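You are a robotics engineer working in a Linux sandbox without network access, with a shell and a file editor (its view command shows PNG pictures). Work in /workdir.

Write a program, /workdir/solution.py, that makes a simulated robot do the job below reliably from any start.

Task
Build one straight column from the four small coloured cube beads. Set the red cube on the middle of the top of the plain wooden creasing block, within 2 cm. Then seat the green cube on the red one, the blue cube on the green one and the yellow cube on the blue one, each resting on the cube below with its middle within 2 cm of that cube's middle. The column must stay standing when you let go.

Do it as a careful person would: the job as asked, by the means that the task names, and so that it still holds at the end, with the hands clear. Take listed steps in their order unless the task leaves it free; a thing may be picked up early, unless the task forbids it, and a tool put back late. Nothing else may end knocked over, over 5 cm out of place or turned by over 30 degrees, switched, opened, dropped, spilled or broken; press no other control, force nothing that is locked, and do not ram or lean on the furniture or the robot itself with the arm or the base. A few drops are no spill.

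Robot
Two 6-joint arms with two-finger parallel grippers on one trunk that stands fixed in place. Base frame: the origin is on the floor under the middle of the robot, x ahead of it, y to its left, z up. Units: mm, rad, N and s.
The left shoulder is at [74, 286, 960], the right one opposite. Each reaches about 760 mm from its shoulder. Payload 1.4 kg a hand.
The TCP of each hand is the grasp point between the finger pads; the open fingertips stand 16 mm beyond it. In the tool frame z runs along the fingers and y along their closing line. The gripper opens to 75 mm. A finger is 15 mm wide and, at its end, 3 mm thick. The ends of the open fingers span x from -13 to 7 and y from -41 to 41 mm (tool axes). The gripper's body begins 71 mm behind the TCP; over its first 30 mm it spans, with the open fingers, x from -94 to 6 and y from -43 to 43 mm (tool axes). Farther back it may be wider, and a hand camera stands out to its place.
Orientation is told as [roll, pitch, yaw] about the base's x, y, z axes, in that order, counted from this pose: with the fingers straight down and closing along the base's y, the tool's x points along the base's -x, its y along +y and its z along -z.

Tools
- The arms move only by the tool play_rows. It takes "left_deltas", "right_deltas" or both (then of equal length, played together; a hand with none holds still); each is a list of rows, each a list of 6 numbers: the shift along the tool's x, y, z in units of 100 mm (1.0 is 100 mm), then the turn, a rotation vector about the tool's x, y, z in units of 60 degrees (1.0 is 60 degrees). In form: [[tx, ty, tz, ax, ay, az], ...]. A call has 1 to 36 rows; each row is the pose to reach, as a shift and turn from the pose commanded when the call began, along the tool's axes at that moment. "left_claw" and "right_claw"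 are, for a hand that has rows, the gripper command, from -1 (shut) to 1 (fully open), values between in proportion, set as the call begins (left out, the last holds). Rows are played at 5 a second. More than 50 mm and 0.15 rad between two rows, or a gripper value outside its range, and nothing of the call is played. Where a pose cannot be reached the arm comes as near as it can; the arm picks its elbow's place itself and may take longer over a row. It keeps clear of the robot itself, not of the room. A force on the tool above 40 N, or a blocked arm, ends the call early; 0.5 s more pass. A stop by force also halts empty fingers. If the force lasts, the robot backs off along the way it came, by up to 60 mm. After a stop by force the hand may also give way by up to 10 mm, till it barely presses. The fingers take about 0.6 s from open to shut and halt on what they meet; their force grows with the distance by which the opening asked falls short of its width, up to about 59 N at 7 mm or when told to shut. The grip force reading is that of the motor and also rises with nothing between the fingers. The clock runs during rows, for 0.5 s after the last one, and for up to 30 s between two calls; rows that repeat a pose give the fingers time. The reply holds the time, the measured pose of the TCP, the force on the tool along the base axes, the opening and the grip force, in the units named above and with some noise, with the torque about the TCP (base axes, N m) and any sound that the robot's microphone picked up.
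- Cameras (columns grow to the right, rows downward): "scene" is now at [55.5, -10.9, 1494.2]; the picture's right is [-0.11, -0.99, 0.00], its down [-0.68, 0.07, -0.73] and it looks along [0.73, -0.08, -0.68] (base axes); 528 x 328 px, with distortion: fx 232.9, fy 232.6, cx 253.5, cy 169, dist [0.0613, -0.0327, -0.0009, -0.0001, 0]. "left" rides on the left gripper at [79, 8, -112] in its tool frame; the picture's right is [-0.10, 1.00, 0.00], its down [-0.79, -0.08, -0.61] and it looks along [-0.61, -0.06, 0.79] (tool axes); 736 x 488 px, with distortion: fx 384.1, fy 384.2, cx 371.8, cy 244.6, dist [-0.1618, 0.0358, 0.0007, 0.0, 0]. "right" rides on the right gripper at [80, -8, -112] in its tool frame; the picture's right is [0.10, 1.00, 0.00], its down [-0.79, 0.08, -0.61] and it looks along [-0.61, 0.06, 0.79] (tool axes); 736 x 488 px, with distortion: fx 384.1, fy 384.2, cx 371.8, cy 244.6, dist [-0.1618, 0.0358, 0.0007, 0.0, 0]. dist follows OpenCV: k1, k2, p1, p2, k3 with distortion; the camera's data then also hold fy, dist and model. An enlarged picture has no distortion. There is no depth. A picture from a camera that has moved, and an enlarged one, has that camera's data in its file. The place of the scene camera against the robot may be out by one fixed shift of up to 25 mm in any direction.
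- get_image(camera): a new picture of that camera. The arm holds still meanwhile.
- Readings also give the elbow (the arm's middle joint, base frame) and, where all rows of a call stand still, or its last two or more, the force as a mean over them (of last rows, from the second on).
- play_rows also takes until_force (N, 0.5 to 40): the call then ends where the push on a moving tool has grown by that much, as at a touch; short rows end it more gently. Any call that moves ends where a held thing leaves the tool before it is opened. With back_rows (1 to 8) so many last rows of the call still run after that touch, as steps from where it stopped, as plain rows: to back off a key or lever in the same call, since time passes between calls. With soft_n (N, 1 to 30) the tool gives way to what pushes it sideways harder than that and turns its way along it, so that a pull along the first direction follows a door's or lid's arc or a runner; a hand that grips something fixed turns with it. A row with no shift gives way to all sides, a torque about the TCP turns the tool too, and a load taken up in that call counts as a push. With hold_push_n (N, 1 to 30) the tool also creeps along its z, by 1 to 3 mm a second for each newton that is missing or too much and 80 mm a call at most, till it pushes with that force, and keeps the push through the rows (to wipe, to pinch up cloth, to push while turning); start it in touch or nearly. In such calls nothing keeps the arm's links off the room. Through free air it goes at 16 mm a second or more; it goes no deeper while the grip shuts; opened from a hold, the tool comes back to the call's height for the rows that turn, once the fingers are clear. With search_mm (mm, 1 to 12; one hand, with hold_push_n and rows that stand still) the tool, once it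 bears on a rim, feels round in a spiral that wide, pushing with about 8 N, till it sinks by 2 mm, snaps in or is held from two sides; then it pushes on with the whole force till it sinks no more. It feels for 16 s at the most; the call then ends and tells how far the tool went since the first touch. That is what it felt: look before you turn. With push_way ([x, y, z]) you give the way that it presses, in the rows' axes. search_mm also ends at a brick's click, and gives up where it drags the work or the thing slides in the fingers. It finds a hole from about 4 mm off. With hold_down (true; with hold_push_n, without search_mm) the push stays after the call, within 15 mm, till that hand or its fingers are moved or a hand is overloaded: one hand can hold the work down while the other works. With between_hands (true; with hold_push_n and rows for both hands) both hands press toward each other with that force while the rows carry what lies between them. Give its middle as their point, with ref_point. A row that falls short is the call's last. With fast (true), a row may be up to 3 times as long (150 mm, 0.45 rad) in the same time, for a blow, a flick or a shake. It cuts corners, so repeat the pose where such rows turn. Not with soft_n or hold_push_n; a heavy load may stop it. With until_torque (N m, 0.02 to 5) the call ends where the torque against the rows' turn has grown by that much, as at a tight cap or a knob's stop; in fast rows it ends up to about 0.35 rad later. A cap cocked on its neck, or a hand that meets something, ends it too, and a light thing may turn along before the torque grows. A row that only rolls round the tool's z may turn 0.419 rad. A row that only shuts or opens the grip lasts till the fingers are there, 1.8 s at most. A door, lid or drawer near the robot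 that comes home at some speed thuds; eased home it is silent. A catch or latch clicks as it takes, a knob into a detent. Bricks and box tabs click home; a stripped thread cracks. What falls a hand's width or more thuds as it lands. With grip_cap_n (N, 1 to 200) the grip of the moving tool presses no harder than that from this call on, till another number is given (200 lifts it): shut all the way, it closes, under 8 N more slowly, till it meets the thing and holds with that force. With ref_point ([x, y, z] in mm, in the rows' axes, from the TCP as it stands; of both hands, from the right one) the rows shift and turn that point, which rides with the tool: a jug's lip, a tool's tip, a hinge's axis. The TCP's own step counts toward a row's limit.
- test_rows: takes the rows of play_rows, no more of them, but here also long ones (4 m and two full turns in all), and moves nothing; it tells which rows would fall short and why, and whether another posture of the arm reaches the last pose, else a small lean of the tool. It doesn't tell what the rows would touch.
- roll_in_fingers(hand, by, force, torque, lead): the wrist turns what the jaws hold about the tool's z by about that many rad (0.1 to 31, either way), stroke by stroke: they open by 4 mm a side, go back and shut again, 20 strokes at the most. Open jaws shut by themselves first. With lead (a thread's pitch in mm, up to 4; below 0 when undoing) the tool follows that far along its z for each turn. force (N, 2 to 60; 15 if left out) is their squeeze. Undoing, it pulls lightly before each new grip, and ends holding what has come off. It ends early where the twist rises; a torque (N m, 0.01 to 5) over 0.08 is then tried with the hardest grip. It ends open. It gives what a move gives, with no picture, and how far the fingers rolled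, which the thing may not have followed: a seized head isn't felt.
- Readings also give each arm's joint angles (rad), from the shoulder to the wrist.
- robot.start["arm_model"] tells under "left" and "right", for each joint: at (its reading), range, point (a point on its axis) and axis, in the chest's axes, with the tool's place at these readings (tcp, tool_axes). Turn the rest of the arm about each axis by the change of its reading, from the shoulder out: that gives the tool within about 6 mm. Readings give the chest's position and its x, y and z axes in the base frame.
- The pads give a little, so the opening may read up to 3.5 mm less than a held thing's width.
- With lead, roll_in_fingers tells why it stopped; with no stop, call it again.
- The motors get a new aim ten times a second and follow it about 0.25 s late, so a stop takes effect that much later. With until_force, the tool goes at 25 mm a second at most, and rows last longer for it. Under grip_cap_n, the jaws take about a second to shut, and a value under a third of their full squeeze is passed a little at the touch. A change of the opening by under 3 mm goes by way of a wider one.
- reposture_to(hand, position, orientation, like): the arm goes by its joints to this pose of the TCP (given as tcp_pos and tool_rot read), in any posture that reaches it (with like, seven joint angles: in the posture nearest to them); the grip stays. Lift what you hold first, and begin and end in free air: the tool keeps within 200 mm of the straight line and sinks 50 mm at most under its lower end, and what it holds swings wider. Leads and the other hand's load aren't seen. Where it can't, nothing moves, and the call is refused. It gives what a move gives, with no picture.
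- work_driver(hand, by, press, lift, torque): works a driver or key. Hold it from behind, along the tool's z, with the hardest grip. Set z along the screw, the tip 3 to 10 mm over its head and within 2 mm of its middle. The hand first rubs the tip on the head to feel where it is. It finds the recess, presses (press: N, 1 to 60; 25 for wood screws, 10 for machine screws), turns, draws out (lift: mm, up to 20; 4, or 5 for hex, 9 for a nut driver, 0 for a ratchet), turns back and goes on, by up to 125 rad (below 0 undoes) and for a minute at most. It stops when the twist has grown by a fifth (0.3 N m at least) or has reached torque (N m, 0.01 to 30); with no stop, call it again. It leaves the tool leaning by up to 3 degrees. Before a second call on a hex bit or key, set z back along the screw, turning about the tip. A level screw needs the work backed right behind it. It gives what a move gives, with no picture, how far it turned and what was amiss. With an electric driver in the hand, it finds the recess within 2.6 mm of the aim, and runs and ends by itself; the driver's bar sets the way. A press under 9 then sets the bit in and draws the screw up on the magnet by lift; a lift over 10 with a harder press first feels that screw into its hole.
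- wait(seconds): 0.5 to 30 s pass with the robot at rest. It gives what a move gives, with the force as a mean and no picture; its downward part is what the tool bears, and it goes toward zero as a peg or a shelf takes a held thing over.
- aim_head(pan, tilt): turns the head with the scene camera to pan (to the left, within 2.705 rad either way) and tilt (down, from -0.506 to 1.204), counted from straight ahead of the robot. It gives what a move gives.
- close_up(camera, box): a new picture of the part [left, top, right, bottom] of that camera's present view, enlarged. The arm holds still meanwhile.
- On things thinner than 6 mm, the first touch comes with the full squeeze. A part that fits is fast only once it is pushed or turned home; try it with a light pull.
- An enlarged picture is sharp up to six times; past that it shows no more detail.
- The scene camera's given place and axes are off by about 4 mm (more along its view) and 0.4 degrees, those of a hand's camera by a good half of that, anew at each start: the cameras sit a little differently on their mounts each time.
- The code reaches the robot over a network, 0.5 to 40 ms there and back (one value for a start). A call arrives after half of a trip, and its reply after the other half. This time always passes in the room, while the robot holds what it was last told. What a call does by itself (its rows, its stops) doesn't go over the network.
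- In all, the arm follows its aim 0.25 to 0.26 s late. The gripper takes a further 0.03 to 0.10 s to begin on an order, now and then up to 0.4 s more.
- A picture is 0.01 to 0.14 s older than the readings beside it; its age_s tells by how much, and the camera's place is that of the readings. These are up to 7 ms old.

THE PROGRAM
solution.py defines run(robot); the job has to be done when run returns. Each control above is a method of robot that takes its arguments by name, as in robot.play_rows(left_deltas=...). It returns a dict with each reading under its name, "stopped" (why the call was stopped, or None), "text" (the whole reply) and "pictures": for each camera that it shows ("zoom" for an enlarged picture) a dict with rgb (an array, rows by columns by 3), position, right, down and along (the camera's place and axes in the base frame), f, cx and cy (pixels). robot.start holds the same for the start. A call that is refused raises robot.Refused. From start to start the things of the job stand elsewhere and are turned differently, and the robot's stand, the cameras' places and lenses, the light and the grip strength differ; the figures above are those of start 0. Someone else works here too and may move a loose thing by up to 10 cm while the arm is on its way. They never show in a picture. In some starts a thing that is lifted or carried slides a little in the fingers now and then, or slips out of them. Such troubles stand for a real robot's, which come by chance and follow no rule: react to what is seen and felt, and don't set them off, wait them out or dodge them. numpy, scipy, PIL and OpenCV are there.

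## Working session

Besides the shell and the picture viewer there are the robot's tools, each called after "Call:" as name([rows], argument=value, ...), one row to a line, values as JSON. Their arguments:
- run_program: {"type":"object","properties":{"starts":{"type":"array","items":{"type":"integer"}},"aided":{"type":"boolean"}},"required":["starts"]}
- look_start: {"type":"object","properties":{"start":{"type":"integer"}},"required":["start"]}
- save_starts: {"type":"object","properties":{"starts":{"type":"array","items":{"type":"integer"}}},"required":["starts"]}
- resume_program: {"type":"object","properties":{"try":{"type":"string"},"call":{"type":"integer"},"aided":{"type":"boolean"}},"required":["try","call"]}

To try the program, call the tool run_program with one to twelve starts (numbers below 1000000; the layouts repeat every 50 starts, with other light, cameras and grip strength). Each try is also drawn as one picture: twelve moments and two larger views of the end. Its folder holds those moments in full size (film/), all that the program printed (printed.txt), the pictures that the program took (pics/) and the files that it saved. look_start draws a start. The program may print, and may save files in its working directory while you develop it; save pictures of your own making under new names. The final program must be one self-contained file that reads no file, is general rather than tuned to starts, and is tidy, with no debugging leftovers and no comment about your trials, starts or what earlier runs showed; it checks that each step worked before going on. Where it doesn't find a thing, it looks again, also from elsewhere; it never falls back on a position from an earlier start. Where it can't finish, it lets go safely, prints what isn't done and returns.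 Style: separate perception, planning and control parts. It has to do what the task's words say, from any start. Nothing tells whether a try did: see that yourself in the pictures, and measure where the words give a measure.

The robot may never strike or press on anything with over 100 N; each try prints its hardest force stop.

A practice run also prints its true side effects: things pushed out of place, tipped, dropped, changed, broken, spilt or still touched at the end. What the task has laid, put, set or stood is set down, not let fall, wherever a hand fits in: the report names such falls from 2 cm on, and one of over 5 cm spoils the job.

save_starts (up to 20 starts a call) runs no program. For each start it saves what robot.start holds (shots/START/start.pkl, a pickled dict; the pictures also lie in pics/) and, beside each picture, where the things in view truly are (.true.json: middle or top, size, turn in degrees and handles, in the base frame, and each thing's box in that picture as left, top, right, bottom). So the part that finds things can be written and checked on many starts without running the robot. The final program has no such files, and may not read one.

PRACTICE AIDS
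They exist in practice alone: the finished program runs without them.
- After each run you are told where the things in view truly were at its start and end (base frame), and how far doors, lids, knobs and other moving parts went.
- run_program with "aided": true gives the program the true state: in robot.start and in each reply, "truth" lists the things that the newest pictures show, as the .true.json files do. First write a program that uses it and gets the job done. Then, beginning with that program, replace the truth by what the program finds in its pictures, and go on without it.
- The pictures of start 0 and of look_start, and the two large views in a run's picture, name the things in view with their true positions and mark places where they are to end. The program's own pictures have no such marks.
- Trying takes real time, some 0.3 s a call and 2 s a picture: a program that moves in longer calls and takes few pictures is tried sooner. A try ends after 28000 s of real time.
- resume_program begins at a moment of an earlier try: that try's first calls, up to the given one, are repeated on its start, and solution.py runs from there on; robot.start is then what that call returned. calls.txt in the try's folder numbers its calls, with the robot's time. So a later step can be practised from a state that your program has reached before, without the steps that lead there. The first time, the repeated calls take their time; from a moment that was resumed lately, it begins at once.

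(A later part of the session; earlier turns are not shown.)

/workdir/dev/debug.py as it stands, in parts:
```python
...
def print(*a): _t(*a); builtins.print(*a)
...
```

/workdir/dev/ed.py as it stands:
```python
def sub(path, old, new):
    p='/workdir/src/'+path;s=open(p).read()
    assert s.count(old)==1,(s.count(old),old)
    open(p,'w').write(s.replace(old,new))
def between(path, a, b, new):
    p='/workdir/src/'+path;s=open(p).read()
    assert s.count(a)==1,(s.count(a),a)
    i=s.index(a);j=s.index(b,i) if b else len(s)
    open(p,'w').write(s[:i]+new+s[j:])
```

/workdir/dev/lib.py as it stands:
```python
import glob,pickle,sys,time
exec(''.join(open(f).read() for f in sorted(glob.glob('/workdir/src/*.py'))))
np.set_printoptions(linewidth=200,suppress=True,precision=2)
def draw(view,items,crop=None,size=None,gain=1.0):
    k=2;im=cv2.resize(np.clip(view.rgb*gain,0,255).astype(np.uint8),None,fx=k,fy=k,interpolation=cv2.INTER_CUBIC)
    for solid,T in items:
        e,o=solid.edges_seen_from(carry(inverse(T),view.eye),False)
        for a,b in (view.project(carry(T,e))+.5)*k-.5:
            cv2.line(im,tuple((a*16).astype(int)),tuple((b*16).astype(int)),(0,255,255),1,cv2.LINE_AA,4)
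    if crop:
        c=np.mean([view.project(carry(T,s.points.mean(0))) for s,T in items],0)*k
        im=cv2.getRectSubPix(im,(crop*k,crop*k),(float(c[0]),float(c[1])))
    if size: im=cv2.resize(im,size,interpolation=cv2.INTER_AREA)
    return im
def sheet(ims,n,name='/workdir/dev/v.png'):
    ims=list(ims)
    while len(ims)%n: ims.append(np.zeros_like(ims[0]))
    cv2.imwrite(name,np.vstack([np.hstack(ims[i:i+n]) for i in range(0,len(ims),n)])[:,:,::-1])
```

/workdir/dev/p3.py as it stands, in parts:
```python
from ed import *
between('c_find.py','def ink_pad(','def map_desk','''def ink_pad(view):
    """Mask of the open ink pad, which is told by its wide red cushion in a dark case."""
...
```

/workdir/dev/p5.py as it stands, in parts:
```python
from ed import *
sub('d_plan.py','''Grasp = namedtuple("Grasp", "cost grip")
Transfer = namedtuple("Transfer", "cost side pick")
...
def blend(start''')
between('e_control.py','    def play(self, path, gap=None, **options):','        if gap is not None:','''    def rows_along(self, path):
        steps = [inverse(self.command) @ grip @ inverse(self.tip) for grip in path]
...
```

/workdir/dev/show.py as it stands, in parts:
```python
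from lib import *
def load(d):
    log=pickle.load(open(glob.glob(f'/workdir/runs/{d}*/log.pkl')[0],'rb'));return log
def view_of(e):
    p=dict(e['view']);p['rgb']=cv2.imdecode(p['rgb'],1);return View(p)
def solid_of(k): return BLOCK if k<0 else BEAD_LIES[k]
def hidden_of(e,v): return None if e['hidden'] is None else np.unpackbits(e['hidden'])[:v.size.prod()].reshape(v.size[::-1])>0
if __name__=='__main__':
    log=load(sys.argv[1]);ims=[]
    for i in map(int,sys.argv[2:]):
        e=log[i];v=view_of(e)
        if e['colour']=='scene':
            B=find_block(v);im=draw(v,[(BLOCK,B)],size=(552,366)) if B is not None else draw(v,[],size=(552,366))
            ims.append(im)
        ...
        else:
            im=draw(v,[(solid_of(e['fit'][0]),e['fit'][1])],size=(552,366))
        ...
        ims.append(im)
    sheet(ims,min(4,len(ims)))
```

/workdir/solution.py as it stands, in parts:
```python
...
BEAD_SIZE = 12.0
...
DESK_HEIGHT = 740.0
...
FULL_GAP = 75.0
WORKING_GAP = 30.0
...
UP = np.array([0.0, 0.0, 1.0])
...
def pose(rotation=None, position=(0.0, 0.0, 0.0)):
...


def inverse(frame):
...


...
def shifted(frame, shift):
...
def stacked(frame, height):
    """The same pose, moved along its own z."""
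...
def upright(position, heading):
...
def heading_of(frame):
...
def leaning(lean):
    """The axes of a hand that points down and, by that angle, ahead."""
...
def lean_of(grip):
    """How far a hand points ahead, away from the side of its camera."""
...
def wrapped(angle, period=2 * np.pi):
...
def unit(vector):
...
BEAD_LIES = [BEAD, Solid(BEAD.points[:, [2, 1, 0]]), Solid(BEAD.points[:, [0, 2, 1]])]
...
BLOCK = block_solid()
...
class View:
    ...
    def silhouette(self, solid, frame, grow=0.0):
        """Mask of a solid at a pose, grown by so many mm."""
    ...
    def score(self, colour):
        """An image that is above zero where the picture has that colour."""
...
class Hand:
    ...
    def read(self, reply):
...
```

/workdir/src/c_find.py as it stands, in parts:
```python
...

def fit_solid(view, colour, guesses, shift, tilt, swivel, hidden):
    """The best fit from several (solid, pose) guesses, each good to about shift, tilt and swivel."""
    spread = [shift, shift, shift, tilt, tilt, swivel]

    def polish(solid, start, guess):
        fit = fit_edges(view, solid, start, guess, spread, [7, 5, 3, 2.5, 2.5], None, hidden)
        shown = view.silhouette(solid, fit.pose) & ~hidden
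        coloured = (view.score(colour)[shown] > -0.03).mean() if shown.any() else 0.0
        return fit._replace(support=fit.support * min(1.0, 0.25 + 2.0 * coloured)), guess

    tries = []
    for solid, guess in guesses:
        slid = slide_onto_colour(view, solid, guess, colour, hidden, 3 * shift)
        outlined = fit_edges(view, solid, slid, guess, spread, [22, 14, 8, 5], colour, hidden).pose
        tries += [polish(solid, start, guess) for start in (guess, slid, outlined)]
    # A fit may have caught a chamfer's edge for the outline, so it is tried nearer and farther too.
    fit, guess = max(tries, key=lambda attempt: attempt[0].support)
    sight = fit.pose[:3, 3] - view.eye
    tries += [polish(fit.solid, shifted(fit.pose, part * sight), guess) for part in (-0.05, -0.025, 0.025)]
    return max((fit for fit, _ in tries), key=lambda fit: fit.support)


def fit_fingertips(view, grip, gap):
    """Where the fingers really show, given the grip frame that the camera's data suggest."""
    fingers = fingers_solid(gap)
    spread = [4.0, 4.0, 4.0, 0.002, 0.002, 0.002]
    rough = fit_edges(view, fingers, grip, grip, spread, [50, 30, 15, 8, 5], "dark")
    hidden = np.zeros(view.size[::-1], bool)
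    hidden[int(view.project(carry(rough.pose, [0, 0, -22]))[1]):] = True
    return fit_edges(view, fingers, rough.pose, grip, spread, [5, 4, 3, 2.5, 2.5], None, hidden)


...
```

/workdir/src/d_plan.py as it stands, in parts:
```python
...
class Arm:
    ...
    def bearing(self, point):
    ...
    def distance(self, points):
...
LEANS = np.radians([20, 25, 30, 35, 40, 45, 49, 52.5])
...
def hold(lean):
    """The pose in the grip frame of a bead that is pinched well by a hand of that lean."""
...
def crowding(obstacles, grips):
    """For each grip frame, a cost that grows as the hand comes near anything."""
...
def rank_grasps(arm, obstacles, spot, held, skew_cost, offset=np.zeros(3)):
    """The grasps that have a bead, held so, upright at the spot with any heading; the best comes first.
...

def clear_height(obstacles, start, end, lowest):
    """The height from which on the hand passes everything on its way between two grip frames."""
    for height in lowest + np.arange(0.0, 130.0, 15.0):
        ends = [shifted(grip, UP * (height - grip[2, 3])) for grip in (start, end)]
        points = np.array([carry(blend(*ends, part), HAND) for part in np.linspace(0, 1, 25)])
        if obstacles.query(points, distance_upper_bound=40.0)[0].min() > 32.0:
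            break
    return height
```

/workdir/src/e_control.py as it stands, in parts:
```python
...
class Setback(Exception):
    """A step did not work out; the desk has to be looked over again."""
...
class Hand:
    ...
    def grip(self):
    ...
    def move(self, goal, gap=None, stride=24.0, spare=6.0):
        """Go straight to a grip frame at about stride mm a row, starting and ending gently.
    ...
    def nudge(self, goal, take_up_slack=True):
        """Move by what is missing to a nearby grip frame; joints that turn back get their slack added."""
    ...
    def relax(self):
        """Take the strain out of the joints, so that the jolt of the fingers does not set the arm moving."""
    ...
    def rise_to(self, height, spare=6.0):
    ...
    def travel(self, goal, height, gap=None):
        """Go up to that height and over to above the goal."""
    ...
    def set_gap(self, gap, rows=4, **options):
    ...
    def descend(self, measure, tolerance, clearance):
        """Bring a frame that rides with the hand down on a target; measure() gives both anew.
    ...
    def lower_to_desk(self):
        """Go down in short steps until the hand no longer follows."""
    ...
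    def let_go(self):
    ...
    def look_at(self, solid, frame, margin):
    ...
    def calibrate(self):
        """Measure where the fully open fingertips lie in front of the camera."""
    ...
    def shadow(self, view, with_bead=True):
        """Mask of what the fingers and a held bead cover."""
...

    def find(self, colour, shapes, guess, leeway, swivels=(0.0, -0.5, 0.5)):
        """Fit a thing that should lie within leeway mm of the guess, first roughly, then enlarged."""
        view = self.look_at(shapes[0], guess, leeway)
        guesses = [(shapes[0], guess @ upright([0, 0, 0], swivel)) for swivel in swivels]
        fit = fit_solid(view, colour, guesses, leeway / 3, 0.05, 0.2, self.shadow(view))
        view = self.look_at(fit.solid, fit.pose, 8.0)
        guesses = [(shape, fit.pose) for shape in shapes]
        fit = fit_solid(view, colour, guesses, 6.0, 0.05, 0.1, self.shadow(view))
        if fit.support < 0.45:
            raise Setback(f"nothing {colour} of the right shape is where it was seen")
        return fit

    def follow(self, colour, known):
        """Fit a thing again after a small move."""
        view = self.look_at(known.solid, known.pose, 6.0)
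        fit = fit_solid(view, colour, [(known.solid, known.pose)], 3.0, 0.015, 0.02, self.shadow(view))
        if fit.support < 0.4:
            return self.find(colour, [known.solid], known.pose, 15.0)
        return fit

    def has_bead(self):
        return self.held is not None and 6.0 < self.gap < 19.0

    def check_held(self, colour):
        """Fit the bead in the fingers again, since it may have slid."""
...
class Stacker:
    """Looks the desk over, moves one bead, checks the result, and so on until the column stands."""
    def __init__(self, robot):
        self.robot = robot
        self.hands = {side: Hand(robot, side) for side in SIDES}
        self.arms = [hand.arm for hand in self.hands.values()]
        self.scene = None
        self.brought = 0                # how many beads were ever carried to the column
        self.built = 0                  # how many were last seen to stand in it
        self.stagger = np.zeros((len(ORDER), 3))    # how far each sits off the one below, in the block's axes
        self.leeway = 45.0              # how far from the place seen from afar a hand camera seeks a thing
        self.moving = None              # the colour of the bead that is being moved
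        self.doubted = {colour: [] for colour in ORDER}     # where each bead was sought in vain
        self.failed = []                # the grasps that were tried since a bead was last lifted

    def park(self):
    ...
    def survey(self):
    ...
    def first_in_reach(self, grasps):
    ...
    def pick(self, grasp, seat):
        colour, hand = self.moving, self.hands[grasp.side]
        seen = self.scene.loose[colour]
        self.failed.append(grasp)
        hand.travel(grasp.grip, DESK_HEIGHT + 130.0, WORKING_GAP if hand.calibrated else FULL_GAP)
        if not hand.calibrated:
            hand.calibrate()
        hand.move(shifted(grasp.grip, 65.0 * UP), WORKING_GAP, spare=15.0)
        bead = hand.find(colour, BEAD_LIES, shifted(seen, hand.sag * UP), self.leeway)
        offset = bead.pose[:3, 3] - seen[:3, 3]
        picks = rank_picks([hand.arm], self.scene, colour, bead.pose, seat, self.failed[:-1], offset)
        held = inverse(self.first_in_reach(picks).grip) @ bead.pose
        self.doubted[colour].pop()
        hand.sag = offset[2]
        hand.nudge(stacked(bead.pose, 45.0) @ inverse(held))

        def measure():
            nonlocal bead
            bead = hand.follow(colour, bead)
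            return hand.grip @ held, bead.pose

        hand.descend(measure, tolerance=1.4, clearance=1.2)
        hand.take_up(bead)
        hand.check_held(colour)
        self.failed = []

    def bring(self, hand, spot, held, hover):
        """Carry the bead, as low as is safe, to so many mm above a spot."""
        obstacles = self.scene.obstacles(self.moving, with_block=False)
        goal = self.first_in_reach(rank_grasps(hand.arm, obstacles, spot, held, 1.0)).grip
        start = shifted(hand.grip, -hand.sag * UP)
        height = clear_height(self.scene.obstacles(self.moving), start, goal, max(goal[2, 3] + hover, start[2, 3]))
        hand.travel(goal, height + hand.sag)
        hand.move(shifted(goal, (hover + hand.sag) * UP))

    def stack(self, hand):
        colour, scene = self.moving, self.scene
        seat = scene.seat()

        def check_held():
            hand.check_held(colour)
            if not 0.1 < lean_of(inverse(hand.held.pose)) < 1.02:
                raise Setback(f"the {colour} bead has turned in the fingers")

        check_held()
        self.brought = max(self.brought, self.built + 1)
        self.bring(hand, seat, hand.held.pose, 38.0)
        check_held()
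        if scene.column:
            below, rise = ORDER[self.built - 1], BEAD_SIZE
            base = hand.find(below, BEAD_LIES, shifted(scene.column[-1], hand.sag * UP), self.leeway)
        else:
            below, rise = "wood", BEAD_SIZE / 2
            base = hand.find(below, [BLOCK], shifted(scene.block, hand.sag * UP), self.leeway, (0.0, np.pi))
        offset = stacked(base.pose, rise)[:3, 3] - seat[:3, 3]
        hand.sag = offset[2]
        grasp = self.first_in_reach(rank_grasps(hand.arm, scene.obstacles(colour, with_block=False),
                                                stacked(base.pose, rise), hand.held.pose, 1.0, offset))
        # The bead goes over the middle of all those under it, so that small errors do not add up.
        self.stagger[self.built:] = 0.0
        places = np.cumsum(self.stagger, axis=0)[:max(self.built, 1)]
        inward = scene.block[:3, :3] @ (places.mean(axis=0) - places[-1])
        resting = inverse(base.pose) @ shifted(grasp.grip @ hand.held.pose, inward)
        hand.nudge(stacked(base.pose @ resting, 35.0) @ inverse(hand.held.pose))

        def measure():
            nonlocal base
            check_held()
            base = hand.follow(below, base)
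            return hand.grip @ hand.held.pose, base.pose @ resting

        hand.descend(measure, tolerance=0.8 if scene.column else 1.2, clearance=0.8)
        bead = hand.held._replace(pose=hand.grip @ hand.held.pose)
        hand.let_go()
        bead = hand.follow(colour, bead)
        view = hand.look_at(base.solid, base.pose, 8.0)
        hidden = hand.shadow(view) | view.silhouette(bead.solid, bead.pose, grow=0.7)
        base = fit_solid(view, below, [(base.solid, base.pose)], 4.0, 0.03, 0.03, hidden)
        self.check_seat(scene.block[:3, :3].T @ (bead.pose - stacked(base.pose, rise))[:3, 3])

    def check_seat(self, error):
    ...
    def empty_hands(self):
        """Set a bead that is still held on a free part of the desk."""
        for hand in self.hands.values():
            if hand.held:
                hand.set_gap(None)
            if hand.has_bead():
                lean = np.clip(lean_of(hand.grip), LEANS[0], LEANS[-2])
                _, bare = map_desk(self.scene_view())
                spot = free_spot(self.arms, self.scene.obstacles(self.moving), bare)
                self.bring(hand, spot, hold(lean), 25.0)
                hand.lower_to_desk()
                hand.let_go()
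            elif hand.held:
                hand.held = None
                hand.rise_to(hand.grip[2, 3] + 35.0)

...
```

```bash
cd /workdir && python3 dev/sum.py 026_start83 026_start64 | cut -c1-330; grep -n -A22 "fit#39 " runs/026_start83/trace.txt | cut -c1-150; grep -n -B8 -A8 "^take$" runs/026_start83/trace.txt | sed -n 19,36p | cut -c1-150
```

```text
== 026_start64
   red r c1.3 r593 l40 sw-33 sk-0 off[-13, -5, 1] | pick 6 [-1.2 -1.8 1. ] g11.3 | seat 7 [-1.7 0. -0.1]->[-1.3 0.1 0.3] 
   green r c5.2 r679 l49 sw-8 sk38 off[-15, -1, 1] | pick 15 [-2.3 0.9 -0.6] g16.1 | !STOPPED call 120 stopped in row 5 (right hand): the held thing left the tool; the commanded pose is now the me | SHORT | !Setback: the right arm was stopped: stopped in row 5 (right hand): the held thing left the tool; the commanded #48g.51 #49
   green r c7.5 r705 l53 sw-9 sk8 off[4, -1, 1] | pick 6 [ 0.6 -0.8 1. ] g11.4 | seat 7 [-1.2 0.8 0.3]->[-1.5 0.8 0.2] 
   blue r c1.0 r371 l21 sw44 sk0 off[-11, 1, -2] | pick 6 [-0.1 0. -0.1] g11.2 | seat 5 [-0.9 -0.1 0.1]->[ 0. -0.4 0. ] 
   yellow r c1.1 r543 l31 sw33 sk0 off[-14, 0, 0] | pick 7 [-1.7 1.4 -2.3] g11.6 | seat 5 [-0.8 -0.1 0.5]->[-0.3 -0.1 0.1] 
== 026_start83
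   red r c0.7 r369 l28 sw2 sk-0 off[2, 20, 4] | pick 5 [ 0.5 -0.1 1.1] g11.5 | seat 6 [-0.6 -1.1 0.9]->[0.3 0.2 0.7] 
   green r c8.7 r603 l52 sw4 sk30 off[-8, 26, 11] | pick 9 [-0.4 -0.9 1.1] | !STOPPED call 97 stopped in row 3 (right hand): the held thing left the tool; the commanded pose is now the mea | SHORT g0.1 | !Setback: the green bead is not in the fingers. 
   green l c19.0 r672 l50 sw-28 sk30 off[-11, 14, 7] | (4 steps) !Setback: nothing green of the right shape is where it was seen. #42g.69 #43g.52 #44g.41 #45g.44 #46g.30 #47g.30 #48g.30
   green l c19.8 r671 l50 sw-28 sk30 off[-12, 14, 8] | (3 steps) !Setback: nothing green of the right shape is where it was seen. #53g.58 #54g.51 #55g.29 #56g.29 #57g.30
   green l c21.7 r671 l50 sw-28 sk30 off[-12, 14, 7] | (3 steps) !Setback: nothing green of the right shape is where it was seen. #62g.59 #63g.41 #64g.33 #65g.34 #66g.33
   green l c21.0 r671 l50 sw-28 sk30 off[-12, 14, 8] | (3 steps) !Setback: nothing green of the right shape is where it was seen. #71g.64 #72g.50 #73g.33 #74g.33 #75g.33
   green l c21.2 r671 l54 sw-28 sk30 off[-12, 14, 7] | (2 steps) !Setback: nothing green of the right shape is where it was seen. #79g.65 #80g.61 #81g.38 #82g.41 #83g.38
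   green l c22.9 r671 l54 sw-28 sk30 off[-12, 14, 7] | (3 steps) !Setback: nothing green of the right shape is where it was seen. #88g.56 #89g.45 #90g.13 #91g.15 #92g.22
   green r c25.4 r648 l56 sw-46 sk-22 off[-12, 26, 12] | pick 7 [-1.6 -1.4 0.4] g11.5 | seat 6 [ 0.7 -0.3 -0. ]->[ 0.5 -0.4 0.1] 
   blue r c0.8 r363 l21 sw31 sk-0 off[2, 23, 3] | pick 6 [-0.3 0. -0.3] g11.7 | seat 5 [0.2 0.3 1.5]->[1.5 2.6 1.5] 
   yellow r c0.9 r511 l29 sw-32 sk-0 off[-2, 19, 4] | pick 5 [-0.6 0.9 -1.8] g11.4 | seat 5 [-0.1 0.4 -0.5]->[-1.6 -3.3 0.2] 
99-    fit#36 green k0 sup 0.88 at [594.9 -30.9 758.4] d [-0.5 -0.3 -1.4] tilt [-3.6 -0.4] drot [-0.1  0.2  0.2] f2269
100-  > error [ 1.3 -1.3  3.5] rot [-1.6 -0.7 -1. ]
101-  right n3 at [598.5 -29.7 759.3] moved [ 2.  -0.4  0.3] lag [1.4 2.4 7.7] ang 0.013 lean 54 gap 29.6 F [ 0.  0. -1.] hw [ 6 19  9  5] ld [-6 19 -
102-    fit#37 green k0 sup 0.89 at [595.4 -31.2 758.5] d [ 0.5 -0.3  0.1] tilt [-3.5 -0.4] drot [0.  0.  0.1] f2241
103-  > error [ 0.9 -2.2  3.6] rot [-1.8 -0.8 -1.1]
104-  right n3 at [596.4 -30.6 756.4] moved [-1.5 -0.6 -2.8] lag [1.3 2.4 8. ] ang 0.013 lean 54 gap 29.6 F [-3. -1.  3.] hw [ 6 19  4  5] ld [-6 19  
105-    fit#38 green k0 sup 0.88 at [594.5 -30.4 758.2] d [-0.9  0.8 -0.2] tilt [-3.5 -0.4] drot [-0.   0.   0.2] f2279
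106-  > error [-0.4 -0.9  1.1] rot [-1.9 -0.9 -1.3]
107:take
108-  right n2 at [596.2 -29.8 756.8] moved [0.3 0.7 0.4] lag [0.3 0.7 0.4] ang 0.005 lean 54 gap 29.6 F [ 1. -0.  1.] hw [ 6 19  7  6] ld [-3  4  7 -
109-STOPPED call 97 stopped in row 3 (right hand): the held thing left the tool; the commanded pose is now the measured one
110-  right n7 at [596.6 -30.5 756.7] moved [ 0.3 -0.7 -0.1] lag [0.7 0.  0.3] ang 0.003 lean 54 gap 0.1 F [-5. -2.  2.] hw [ 6 19  7  6] ld [-2  4  7
111-  right n4 at [596.6 -30.7 779.7] moved [ 0.1 -0.2 23. ] lag [ 0.1 -0.2 -7. ] ang 0.004 lean 54 gap 0.1 F [ 4.  1. -2.] hw [ 6 18 12  5] ld [ -2 -
112-taken 0.1
113-Setback: the green bead is not in the fingers.
114-  right n4 at [596.5 -30.8 779.7] moved [-0.1 -0.1  0. ] lag [-0.  -0.3 -7. ] ang 0.004 lean 54 gap 0.1 F [ 4.  2. -3.] hw [ 6 18 12  5] ld [ -2 -
115-  right n4 at [593.8 -31.9 802.2] moved [-2.7 -1.1 22.5] lag [ -2.7  -1.4 -12.5] ang 0.020 lean 53 gap 0.1 F [ 0.  0. -3.] hw [ 6 18  3  5] ld [ -
--
```

```bash
cd /workdir/dev && python3 - <<'EOF'
from ed import *
# colour fill as its own function
sub('c_find.py','''def fit_solid(view, colour, guesses, shift, tilt, swivel, hidden):''','''def colour_fill(view, fit, colour, hidden):
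    """The part of a fitted outline, as far as it shows, that has that colour."""
    shown = view.silhouette(fit.solid, fit.pose) & ~hidden
    return (view.score(colour)[shown] > -0.03).mean() if shown.any() else 0.0


def fit_solid(view, colour, guesses, shift, tilt, swivel, hidden):''')
sub('c_find.py','''        shown = view.silhouette(solid, fit.pose) & ~hidden
        coloured = (view.score(colour)[shown] > -0.03).mean() if shown.any() else 0.0
        return fit._replace(support=fit.support * min(1.0, 0.25 + 2.0 * coloured)), guess
''','''        credit = min(1.0, 0.25 + 2.0 * colour_fill(view, fit, colour, hidden))
        return fit._replace(support=fit.support * credit), guess
''')
sub('c_find.py','''def fit_fingertips(''','''def well_supported(fit):
    """Whether enough of a fit's edges show; a bead may lie before a ground of its own colour."""
    return fit.support > (0.6 if fit.solid is BLOCK else 0.4)


def fit_fingertips(''')
between('e_control.py','''    def find(self, colour''','''    def has_bead''','''    def find(self, colour, shapes, guess, leeway, swivels=(0.0, -0.5, 0.5)):
        """Fit a thing that should lie within leeway mm of the guess, first roughly, then enlarged."""
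        view = self.look_at(shapes[0], guess, leeway)
        sight = min(0.4 * leeway, 20.0) * unit(guess[:3, 3] - view.eye)
        guesses = [(shapes[0], shifted(guess, depth * sight) @ upright([0, 0, 0], swivel))
                   for swivel in swivels for depth in (0, -1, 1)]
        fit = fit_solid(view, colour, guesses, leeway / 3, 0.05, 0.2, self.shadow(view))
        view = self.look_at(fit.solid, fit.pose, 8.0)
        hidden = self.shadow(view)
        fit = fit_solid(view, colour, [(shape, fit.pose) for shape in shapes], 6.0, 0.05, 0.1, hidden)
        if not well_supported(fit) or colour_fill(view, fit, colour, hidden) < 0.6:
            raise Setback(f"nothing {colour} of the right shape is where it was seen")
        return fit

    def follow(self, colour, known):
        """Fit a thing again after a small move."""
        view = self.look_at(known.solid, known.pose, 6.0)
        fit = fit_solid(view, colour, [(known.solid, known.pose)], 3.0, 0.015, 0.02, self.shadow(view))
        return fit if well_supported(fit) else self.find(colour, [known.solid], known.pose, 25.0)

''')
# vantage
sub('d_plan.py','''def clear_height(''','''def vantage(obstacles, grip, height):
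    """Where a hand sees its goal well: so high above it and, if there is room, back by more the more it leans."""
    back = 65.0 * lean_of(grip) ** 2 * unit(grip[:3, 0] * [1, 1, 0])
    for part in (1.0, 0.7, 0.4):
        way_in = [shifted(grip, k * part * back + (height - 30.0) * UP) for k in (0.0, 0.5, 1.0)]
        costs = crowding(obstacles, way_in)
        if costs.max() < costs[0] + 1.0:
            return shifted(grip, part * back + height * UP)
    return shifted(grip, height * UP)


def clear_height(''')
sub('e_control.py','''        hand.travel(grasp.grip, DESK_HEIGHT + 130.0, WORKING_GAP if hand.calibrated else FULL_GAP)
        if not hand.calibrated:
            hand.calibrate()
        hand.move(shifted(grasp.grip, 65.0 * UP), WORKING_GAP, spare=15.0)
''','''        outlook = vantage(self.scene.obstacles(colour), grasp.grip, 65.0)
        hand.travel(outlook, DESK_HEIGHT + 130.0, WORKING_GAP if hand.calibrated else FULL_GAP)
        if not hand.calibrated:
            hand.calibrate()
        hand.move(outlook, WORKING_GAP, spare=15.0)
''')
between('e_control.py','''    def bring(self''','''    def stack(''','''    def grip_to_set(self, hand, spot, held, offset=np.zeros(3)):
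        """The best grip frame in reach that sets the moving bead, held so, on a spot."""
        obstacles = self.scene.obstacles(self.moving, with_block=False)
        return self.first_in_reach(rank_grasps(hand.arm, obstacles, spot, held, 1.0, offset)).grip

    def bring(self, hand, goal):
        """Carry the bead to a grip frame, as low as is safe."""
        start = shifted(hand.grip, -hand.sag * UP)
        height = clear_height(self.scene.obstacles(self.moving), start, goal)
        hand.travel(goal, height + hand.sag)
        hand.move(shifted(goal, hand.sag * UP))

''')
sub('d_plan.py','''def clear_height(obstacles, start, end, lowest):''','''def clear_height(obstacles, start, end):''')
sub('d_plan.py','''in lowest + np.arange''','''in max(start[2, 3], end[2, 3]) + np.arange''')
sub('e_control.py','''        self.bring(hand, seat, hand.held.pose, 38.0)
''','''        grip = self.grip_to_set(hand, seat, hand.held.pose)
        self.bring(hand, vantage(scene.obstacles(colour, with_block=False), grip, 38.0))
''')
sub('e_control.py','''        grasp = self.first_in_reach(rank_grasps(hand.arm, scene.obstacles(colour, with_block=False),
                                                stacked(base.pose, rise), hand.held.pose, 1.0, offset))
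''','''        grip = self.grip_to_set(hand, stacked(base.pose, rise), hand.held.pose, offset)
''')
sub('e_control.py','''        inward = scene.block[:3, :3] @ (places.mean(axis=0) - places[-1])
        resting = inverse(base.pose) @ shifted(grasp.grip @ hand.held.pose, inward)
''','''        inward = np.clip(places.mean(axis=0) - places[-1], -1.2, 1.2)
        resting = inverse(base.pose) @ shifted(grip @ hand.held.pose, inward)
''')
sub('e_control.py','''        self.check_seat(scene.block[:3, :3].T @ (bead.pose - stacked(base.pose, rise))[:3, 3])''','''        self.check_seat((bead.pose - stacked(base.pose, rise))[:3, 3])''')
sub('e_control.py','''# how far each sits off the one below, in the block's axes''','''# how far each sits off the one below''')
sub('e_control.py','''                self.bring(hand, spot, hold(lean), 25.0)
''','''                self.bring(hand, shifted(self.grip_to_set(hand, spot, hold(lean)), 25.0 * UP))
''')
EOF
cat > x6.py <<'EOF'


def run(robot):
    S = Stacker(robot); S.survey(); sc = S.scene
    best = None
    for c, b in sc.loose.items():
        for side, h in S.hands.items():
            g = rank_grasps(h.arm, sc.obstacles(c), b, hold(LEANS[-1]), 0.0)
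            cost = np.mean([x.cost for x in g[:10]]) + 0.01 * abs(h.arm.distance(b[:3, 3]) - 570)
            if best is None or cost < best[0]: best = cost, c, h
    _, colour, hand = best; S.moving = colour
    print('exp', best[0], colour, hand.side)
    bead = None
    trials = [(s, m) for s in SKEWS for m in MODES]
    for skew, (cap, forward) in trials:
        try:
            H = inverse(pose(leaning(LEANS[-1]), [-4.5 + 5.7 * LEANS[-1] + forward - 1.0, 0.0, -3.0 + 1.0]))
            def grip_for(b):
                gs = [b @ upright([0, 0, 0], k * np.pi / 2 + s * np.radians(skew)) @ inverse(H) for k in range(4) for s in (-1, 1)]
                return min(gs, key=lambda g: abs(wrapped(np.arctan2(-g[0, 1], g[1, 1]) - hand.arm.bearing(b[:3, 3]))))
            if bead is None:
                S.survey(); seen = S.scene.loose[colour]
                o = vantage(S.scene.obstacles(colour), grip_for(seen), 65.0)
                hand.travel(o, DESK_HEIGHT + 130.0, WORKING_GAP if hand.calibrated else FULL_GAP)
                if not hand.calibrated: hand.calibrate()
                hand.move(o, WORKING_GAP, spare=15.0)
                bead = hand.find(colour, BEAD_LIES, shifted(seen, hand.sag * UP), 45.0)
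            held = inverse(grip_for(bead.pose)) @ bead.pose
            hand.nudge(stacked(bead.pose, 30.0) @ inverse(held))
            def measure():
                nonlocal bead
                bead = hand.follow(colour, bead)
                return hand.grip @ held, bead.pose
            hand.descend(measure, tolerance=1.2, clearance=0.8)
            hand.relax()
            was = inverse(hand.grip) @ bead.pose
            if cap < 12: hand.set_gap(0.0, rows=10, grip_cap_n=cap)
            g0 = hand.gap
            hand.set_gap(0.0, rows=7, grip_cap_n=12.0)
            g1 = hand.gap; z = hand.grip[2, 3]
            out = f'R skew {skew} cap {cap} fwd {forward} at {(leaning(LEANS[-1]) @ was[:3, 3]).round(1)} gaps {g0} {g1}'
            hand.held = bead._replace(pose=was)
            try:
                hand.rise_to(z + 25.0)
                if hand.gap < BEAD_SIZE + 0.8:
                    was = was @ upright([0, 0, 0], wrapped(np.arctan2(was[1, 1], was[1, 0]), np.pi / 2))
                hand.held = bead._replace(pose=shifted(was, [0.0, -was[1, 3], 0.0]))
                hand.check_held(colour)
                out += f' -> {(leaning(LEANS[-1]) @ hand.held.pose[:3, 3]).round(1)} lean {np.degrees(lean_of(inverse(hand.held.pose))):.0f} gap {hand.gap} sup {hand.held.support:.2f}'
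            finally:
                print(out)
            hand.nudge(shifted(hand.grip, UP * (z + 5 - hand.grip[2, 3])))
            for _ in range(4):
                if hand.grip[2, 3] < z + 0.5: break
                hand.move(shifted(hand.aim, -3.0 * UP))
            b = hand.held._replace(pose=hand.grip @ hand.held.pose)
            hand.let_go()
            bead = hand.find(colour, BEAD_LIES, b.pose, 20.0)
        except Setback as e:
            print('Setback', e); bead = None
            if hand.has_bead(): hand.lower_to_desk()
            hand.let_go()
    S.park()
SKEWS = (30, 38, 24, 44, 34)
MODES = ((12, 0.0), (3, 0.0), (12, 2.5), (3, 2.5))
EOF
cd /workdir && cat src/*.py dev/x6.py dev/debug.py > solution.py && python3 dev/check.py; cat dev/check.py
```

```text
unused: ['time']
import dis,builtins,types,sys,ast
sys.path.insert(0,'/workdir');import solution
src=open('/workdir/solution.py').read();code=compile(src,'s','exec');used=set()
def walk(c):
    for i in dis.get_instructions(c):
        if i.opname=='LOAD_GLOBAL' or i.opname=='LOAD_NAME':
            used.add(i.argval)
            if i.opname=='LOAD_GLOBAL' and not hasattr(solution,i.argval) and not hasattr(builtins,i.argval): print('UNDEFINED',i.argval,c.co_name)
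    for k in c.co_consts:
        if isinstance(k,types.CodeType): walk(k)
walk(code)
print('unused:',[n for n in vars(solution) if n not in used and not n.startswith('_') and n!='run'])
T=ast.parse(src);defined={n.name for n in ast.walk(T) if isinstance(n,ast.FunctionDef)}|{n.attr for n in ast.walk(T) if isinstance(n,ast.Attribute) and isinstance(n.ctx,ast.Store)}|{n.id for n in ast.walk(T) if isinstance(n,ast.Name) and isinstance(n.ctx,ast.Store)}
for n in ast.walk(T):
    if isinstance(n,ast.Attribute) and isinstance(n.value,ast.Name) and n.value.id in('self','hand','scene','view','stacker','arm') and n.attr not in defined: print('ATTR?',n.value.id,n.attr,n.lineno)
```

Call:
run_program(starts=[83,64], aided=true)

```text
start 83: the program ran to its end; ended at 588 s after 552 calls; force stops 0; side effects: none; picture: runs/027_start83/film.png
truly, at the start (base frame, mm): bead middle [406.0, -194.0, 746.0], turned 19.0 degrees; creasing block middle [395.0, -59.0, 752.0], turned 111.0 degrees; bead middle [595.0, -40.0, 746.0], turned -179.0 degrees; bead middle [378.0, -143.0, 746.0], turned -33.0 degrees; bead middle [561.0, -359.0, 746.0], turned 141.0 degrees; rubber stamp middle [470.0, -33.0, 777.0], turned -82.0 degrees; sticker tin lid middle [695.0, -322.0, 868.0], turned -80.0 degrees; ink pad middle [604.0, 40.0, 746.0], turned -90.0 degrees; sticker tin middle [695.0, -322.0, 800.0], turned -80.0 degrees; glue stick cap middle [715.0, -240.0, 822.0], turned -80.0 degrees
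truly, at the end (base frame, mm): bead middle [406.0, -194.0, 746.0], turned 19.0 degrees; creasing block middle [395.0, -59.0, 752.0], turned 111.0 degrees; bead middle [595.0, -40.0, 746.0], turned -179.0 degrees; bead middle [378.0, -143.0, 746.0], turned -33.0 degrees; bead middle [505.0, -347.0, 746.0], turned -171.0 degrees; folded note middle [371.0, 530.0, 744.0]; pencil middle [629.0, 389.0, 827.0], turned -89.0 degrees; colored pencil middle [629.0, 373.0, 827.0], turned -91.0 degrees; colored pencil middle [629.0, 381.0, 826.0], turned -90.0 degrees; pencil pot middle [611.0, 381.0, 788.0], turned -90.0 degrees; eraser middle [613.0, 337.0, 749.0], turned -34.0 degrees; tape roll middle [629.0, 290.0, 783.0], turned -20.0 degrees; sticker tin lid middle [695.0, -322.0, 868.0], turned -80.0 degrees; pen cap middle [596.0, 259.0, 745.0], turned -158.0 degrees; tape dispenser middle [632.0, 288.0, 768.0], turned -20.0 degrees; sticker tin middle [695.0, -322.0, 800.0], turned -80.0 degrees
exp 0.6568562427954033 yellow right
R skew 30 cap 12 fwd 0.0 at [ 0.6 -0.3  1.7] gaps 30.3 11.6 -> [-0.6 -1.1  3.7] lean 60 gap 11.6 sup 0.61
R skew 30 cap 3 fwd 0.0 at [-2.   0.1  1.8] gaps 16.0 11.6 -> [-1.6 -0.1  1.2] lean 57 gap 11.6 sup 0.59
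R skew 30 cap 12 fwd 2.5 at [-3.  -1.1  0.7] gaps 29.6 11.5 -> [-10.4   0.3   1.4] lean 52 gap 11.5 sup 0.93
R skew 30 cap 3 fwd 2.5 at [-3.3 -0.8  1. ] gaps 11.5 11.5 -> [-10.9   0.2   2.3] lean 54 gap 11.5 sup 0.93
R skew 38 cap 12 fwd 0.0 at [ 0.9 -0.2  1.1] gaps 29.5 15.9 -> [2.2 0.1 2.2] lean 53 gap 15.9 sup 0.85
R skew 38 cap 3 fwd 0.0 at [-0.5 -0.   1.4] gaps 16.3 16.2 -> [0.6 0.1 1.9] lean 52 gap 16.2 sup 0.89
R skew 38 cap 12 fwd 2.5 at [-0.4 -0.5  3. ] gaps 30.3 15.9 -> [0.6 0.1 3.9] lean 54 gap 15.9 sup 0.84
R skew 38 cap 3 fwd 2.5 at [-1.7 -0.1  2.4] gaps 16.7 15.9 -> [-0.5  0.1  3.1] lean 53 gap 15.9 sup 0.84
R skew 24 cap 12 fwd 0.0 at [ 0.5 -0.4  1.9] gaps 30.1 11.6 -> [1.2 0.3 1.3] lean 56 gap 11.6 sup 0.88
R skew 24 cap 3 fwd 0.0 at [ 0.6 -0.2  0.7] gaps 11.3 11.3 -> [ 4.5 -0.   2. ] lean 52 gap 11.3 sup 0.90
R skew 24 cap 12 fwd 2.5 at [-5.  -1.6 -0.3] gaps 30.2 11.5 -> [-4.6  0.2  0.1] lean 53 gap 11.5 sup 0.90
R skew 24 cap 3 fwd 2.5 at [-1.7 -1.5  2.2] gaps 11.8 11.7 -> [ 5.3 -0.2  1.9] lean 51 gap 11.7 sup 0.92
R skew 44 cap 12 fwd 0.0 at [0.2 1.3 0.5] gaps 29.6 16.2 -> [1.  0.1 1.3] lean 52 gap 16.2 sup 0.90
R skew 44 cap 3 fwd 0.0 at [-1.4 -1.1  0.9] gaps 16.7 16.3 -> [-0.8  0.1  1.9] lean 52 gap 16.3 sup 0.90
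R skew 44 cap 12 fwd 2.5 at [-1.4  0.5  1.3] gaps 30.3 16.4 -> [-0.4  0.1  2.4] lean 54 gap 16.4 sup 0.84
R skew 44 cap 3 fwd 2.5 at [-1.7  1.6  1.6] gaps 16.4 16.2 -> [-0.9  0.1  2.5] lean 52 gap 16.2 sup 0.87
R skew 34 cap 12 fwd 0.0 at [ 0.1 -1.2  1.5] gaps 30.0 16.0 -> [0.9 0.1 2.4] lean 52 gap 16.0 sup 0.88
R skew 34 cap 3 fwd 0.0 at [-0.3 -1.2  0.8] gaps 16.2 15.8 -> [0.5 0.1 1.8] lean 52 gap 15.8 sup 0.86
R skew 34 cap 12 fwd 2.5 at [-2.3  0.2  1.8] gaps 29.9 16.1 -> [-1.2  0.1  2.5] lean 53 gap 16.1 sup 0.85
R skew 34 cap 3 fwd 2.5 at [-4.4  0.7  0.3] gaps 16.1 15.7 -> [-3.1  0.   1.1] lean 52 gap 15.7 sup 0.89

start 64: the program ran to its end; ended at 719 s after 632 calls; force stops 0; side effects: none; picture: runs/027_start64/film.png
truly, at the start (base frame, mm): bead middle [480.0, 114.0, 746.0], turned -78.0 degrees; creasing block middle [537.0, -221.0, 752.0], turned -169.0 degrees; bead middle [691.0, -61.0, 746.0], turned -25.0 degrees; bead middle [416.0, -203.0, 746.0], turned 60.0 degrees; bead middle [535.0, -43.0, 746.0], turned -118.0 degrees; folded note middle [471.0, 530.0, 744.0]; rubber stamp middle [570.0, 18.0, 777.0], turned -82.0 degrees
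truly, at the end (base frame, mm): bead middle [446.0, 100.0, 746.0], turned 152.0 degrees; creasing block middle [537.0, -221.0, 752.0], turned -169.0 degrees; bead middle [691.0, -61.0, 746.0], turned -25.0 degrees; bead middle [416.0, -203.0, 746.0], turned 60.0 degrees; bead middle [535.0, -43.0, 746.0], turned -118.0 degrees; folded note middle [471.0, 530.0, 744.0]; pencil middle [729.0, 389.0, 827.0], turned -89.0 degrees; colored pencil middle [729.0, 373.0, 827.0], turned -91.0 degrees; colored pencil middle [729.0, 381.0, 826.0], turned -90.0 degrees; pencil pot middle [711.0, 381.0, 788.0], turned -90.0 degrees
truly, parts that move: ink pad lid turns from 0 (shut) to 178 (open) degrees: 178 at the start, 178 to 178 on the way, 178 at the end; top desk pedestal drawer slides from 0 (shut) to 325 (open) mm: 0 at the start, 0 to 0 on the way, 0 at the end
exp 0.46957668505105166 red right
R skew 30 cap 12 fwd 0.0 at [-0.6 -0.4  1.2] gaps 30.3 11.0 -> [6.4 0.1 2.3] lean 52 gap 11.0 sup 0.94
R skew 30 cap 3 fwd 0.0 at [0.3 0.5 2. ] gaps 0.4 0.4
Setback the red bead is not in the fingers
R skew 30 cap 12 fwd 2.5 at [-1.9  1.5  2.3] gaps 29.7 11.8 -> [-0.1  0.1  3.9] lean 52 gap 11.8 sup 0.92
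R skew 30 cap 3 fwd 2.5 at [-2.  -0.4  2.4] gaps 0.2 0.2
Setback the red bead is not in the fingers
R skew 38 cap 12 fwd 0.0 at [-1.1 -0.1  1.4] gaps 30.0 16.2 -> [-0.1  0.   2.4] lean 53 gap 16.2 sup 0.92
R skew 38 cap 3 fwd 0.0 at [-0.5  0.5  1.7] gaps 0.2 0.2
Setback the red bead is not in the fingers
R skew 38 cap 12 fwd 2.5 at [-1.9  0.8  1.3] gaps 30.0 16.5 -> [-1.7  0.   2.4] lean 52 gap 16.5 sup 0.91
R skew 38 cap 3 fwd 2.5 at [-1.6  0.5  0.5] gaps 16.3 16.3 -> [-0.8  0.1  1.6] lean 54 gap 16.3 sup 0.91
R skew 24 cap 12 fwd 0.0 at [ 0.6 -2.2  0.6] gaps 30.0 11.3 -> [5.  0.1 1.3] lean 54 gap 11.3 sup 0.87
R skew 24 cap 3 fwd 0.0 at [ 0.8 -1.4  1.7] gaps 11.6 11.2 -> [6.7 0.1 3.2] lean 52 gap 11.2 sup 0.95
R skew 24 cap 12 fwd 2.5 at [-3.   0.6  1.4] gaps 29.9 11.3 -> [-4.2  0.   1.9] lean 51 gap 11.3 sup 0.95
R skew 24 cap 3 fwd 2.5 at [-1.3  0.9  4. ] gaps 11.8 11.2 -> [1.7 0.1 5. ] lean 54 gap 11.2 sup 0.93
R skew 44 cap 12 fwd 0.0 at [0.7 0.9 1.2] gaps 30.3 16.2 -> [0.9 0.  2.2] lean 52 gap 16.2 sup 0.92
Setback the right arm was stopped: stopped in row 6 (right hand): the held thing left the tool; the commanded pose is now the measured one
R skew 44 cap 3 fwd 0.0 at [-0.9 -0.1  1.5] gaps 16.5 16.2
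Setback the right arm was stopped: stopped in row 4 (right hand): the held thing left the tool; the commanded pose is now the measured one
R skew 44 cap 12 fwd 2.5 at [-4.2 -2.4  0.3] gaps 29.9 16.0 -> [-3.6  0.1  1.3] lean 53 gap 16.0 sup 0.95
R skew 44 cap 3 fwd 2.5 at [-1.3  0.7  1.8] gaps 16.8 16.6 -> [-0.1  0.1  3. ] lean 54 gap 16.6 sup 0.84
R skew 34 cap 12 fwd 0.0 at [-1.2 -0.4  1. ] gaps 30.5 11.2 -> [6.8 0.2 1.6] lean 52 gap 11.2 sup 0.91
R skew 34 cap 3 fwd 0.0 at [ 0.3 -0.2  1.4] gaps 16.1 16.1 -> [1.1 0.1 2. ] lean 52 gap 16.1 sup 0.88
R skew 34 cap 12 fwd 2.5 at [-3.7 -4.   0.8] gaps 29.9 11.5 -> [ 7.3 -0.1  1.8] lean 53 gap 11.5 sup 0.90
R skew 34 cap 3 fwd 2.5 at [-3.1 -1.2  0.8] gaps 16.5 16.1 -> [-2.5  0.1  1.5] lean 49 gap 16.1 sup 0.91
```

```bash
cd /workdir/dev && ls ../shots | head -50 | tr '\n' ' '; grep -l rank_picks t*.py; cat t19.py | head -40
```

```text
0 1 10 11 12 13 14 15 16 17 18 19 2 20 21 22 23 24 25 26 27 28 29 3 30 31 32 33 34 35 36 37 38 39 4 5 6 7 8 9 from show import *
import collections
rows=collections.defaultdict(list);false=collections.defaultdict(list);loose=collections.defaultdict(list)
for d in sorted(glob.glob('/workdir/runs/01[478]*')+glob.glob('/workdir/runs/020*')):
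    try: log=pickle.load(open(d+'/log.pkl','rb'))
    except Exception: continue
    n=0
    for i,e in enumerate(log):
        if e['colour']!='scene': continue
        n+=1
        if n>5: break
        v=view_of(e);B=find_block(v)
        if B is None: print(d,i,'no block');continue
        qs=[]
        for level,c in enumerate(ORDER):
            place=stacked(B,(level+.5)*12)[:3,3];P=spot_beads(v,c)
            near=[q for q,p in P if np.linalg.norm(v.at_height(p,place[2])-place)<13]
            rest=sorted([q for q,p in P if np.linalg.norm(v.at_height(p,place[2])-place)>=13],reverse=True)+[0,0]
            qs.append(max(near,default=0))
            if level>=e['built']: loose[c].append(rest[0]);false[c].append(rest[1])
            else: false[c].append(rest[0])
        rows[e['built']].append(qs)
for b in sorted(rows):
    r=np.array(rows[b]);print('built',b,len(r),'min',r.min(0),'p10',np.percentile(r,10,axis=0),'med',np.median(r,0),'max',r.max(0))
for c in ORDER: print(c,'loose',np.sort(loose[c])[:6],'false',np.sort(false[c])[-8:])
```

```bash
cd /workdir/dev && cat > t25.py <<'EOF'
from lib import *
from multiprocessing import Pool
def job(n):
    s=pickle.load(open(f'/workdir/shots/{n}/start.pkl','rb'))
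    import json
    T=json.load(open(glob.glob(f'/workdir/shots/{n}/pics/*scene.true.json')[0]))
    return n,T
if __name__=='__main__':
    n,T=job(3);print(str(T)[:900])
EOF
python3 t25.py; grep -l "rank_\|plan" *.py | tr '\n' ' '; python3 - <<'EOF'
import glob,re,os
seen={}
for d in sorted(glob.glob('/workdir/runs/0*')):
    n=int(os.path.basename(d)[:3])
    if n<14 or n==27 or not os.path.exists(d+'/trace.txt'): continue
    lay=int(d.split('start')[1])%50; got={}
    for l in open(d+'/trace.txt'):
        if l.startswith('plan') and 'array' in l:
            w=l.split(); got.setdefault(w[1],(w[9],w[13]))
    seen[lay]=got
for k,v in sorted(seen.items()): print(k,' '.join(f'{a}/{b}' for a,b in v.values()))
EOF
```

```text
{'time_s': 0.0, 'things': [{'name': 'bead', 'centre': [396.0, -61.0, 746.0], 'size': [12.0, 12.0, 12.0], 'yaw': -74.0, 'tilt': 0, 'foot_top_z': [740.0, 752.0]}, {'name': 'creasing block', 'centre': [476.0, -132.0, 752.0], 'size': [85.0, 34.0, 24.0], 'yaw': -152.0, 'tilt': 0, 'foot_top_z': [740.0, 764.0], 'box': [264, 142, 285, 165]}, {'name': 'bead', 'centre': [539.0, -60.0, 746.0], 'size': [12.0, 12.0, 12.0], 'yaw': 161.0, 'tilt': 0, 'foot_top_z': [740.0, 752.0]}, {'name': 'bead', 'centre': [337.0, -149.0, 746.0], 'size': [12.0, 12.0, 12.0], 'yaw': -145.0, 'tilt': 0, 'foot_top_z': [740.0, 752.0]}, {'name': 'bead', 'centre': [410.0, -222.0, 746.0], 'size': [12.0, 12.0, 12.0], 'yaw': 106.0, 'tilt': 0, 'foot_top_z': [740.0, 752.0]}, {'name': 'rubber stamp', 'centre': [470.0, -13.0, 777.0], 'size': [60.0, 30.0, 74.0], 'yaw': -82.0, 'tilt': 0, 'foot_top_z': [740.0, 814.0], 'box': [244, 147, 
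debug.py p3.py p5.py sum.py t6.py t9.py x6.py 0 24/-0 53/-0 24/-0 55/-23
1 32/-0 24/-0 23/-0 23/-0
4 48/-0 26/-0 24/-0 32/-0
5 19/-0 20/0 19/-0 49/0
7 21/-0 20/0 20/0 50/-8
9 46/0 46/-23 21/0 34/-15
14 40/-0 49/38 21/0 31/0
15 25/0 51/-15 24/-0 25/0
20 20/-0 38/0 22/0 22/0
21 24/-0 53/22 21/-0 29/-0
22 33/0 53/45 22/-0 54/-38
23 19/-0 48/30 19/0 20/0
26 17/-0 46/15 18/-0 17/-0
29 36/8 46/-0 20/0 26/-8
30 41/0 19/-0 19/-0 18/-0
33 28/-0 52/30 21/-0 29/-0
36 20/-0 31/-0 30/-0 20/0
38 28/-0 48/0 23/-0 48/-0
```

```bash
cd /workdir/dev && python3 - <<'EOF'
s=open('x6.py').read()
a=s.index("            hand.relax()\n");b=s.index("        except Setback as e:")
s=s[:a]+'''            was = inverse(hand.grip) @ bead.pose
            def psi(b): return wrapped(heading_of(b) - np.arctan2(-hand.grip[0, 1], hand.grip[1, 1]), np.pi / 2)
            p0, b0, g0 = psi(bead.pose), bead.pose, hand.grip
            way = -np.sign(p0) * cap * unit(hand.grip[:3, 1] * [1, 1, 0])
            hand.move(shifted(hand.aim, 36.0 * way), stride=4.0)
            g1 = hand.grip
            hand.move(shifted(hand.aim, -10.0 * way + 8 * UP), stride=6.0)
            hand.rise_to(hand.grip[2, 3] + 20.0)
            bead = hand.find(colour, BEAD_LIES, shifted(b0, 22 * way), 30.0)
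            axes = np.array([np.cross(way, UP) * np.sign(np.cross(way, UP) @ hand.grip[:3, 2]), way, UP])
            print(f'R side {cap} fwd {forward} at {(leaning(LEANS[-1]) @ was[:3, 3]).round(1)} skew {np.degrees(p0):.0f} -> {np.degrees(psi(bead.pose)):.0f} bead {(axes @ (bead.pose - b0)[:3, 3]).round(0)} hand {(axes @ (g1 - g0)[:3, 3]).round(0)} k{BEAD_LIES.index(bead.solid)} sup {bead.support:.2f}')
'''+s[b:]
s=s.replace("SKEWS = (30, 38, 24, 44, 34)","SKEWS = (30, 38, 22, 44)").replace("MODES = ((12, 0.0), (3, 0.0), (12, 2.5), (3, 2.5))","MODES = ((1, 1.0), (-1, 1.0), (1, 3.5), (-1, 3.5))").replace("-3.0 + 1.0]","-3.0]")
open('x7.py','w').write(s)
EOF
cd /workdir && cat src/*.py dev/x7.py dev/debug.py > solution.py && python3 dev/check.py
```

```text
unused: ['time']
```

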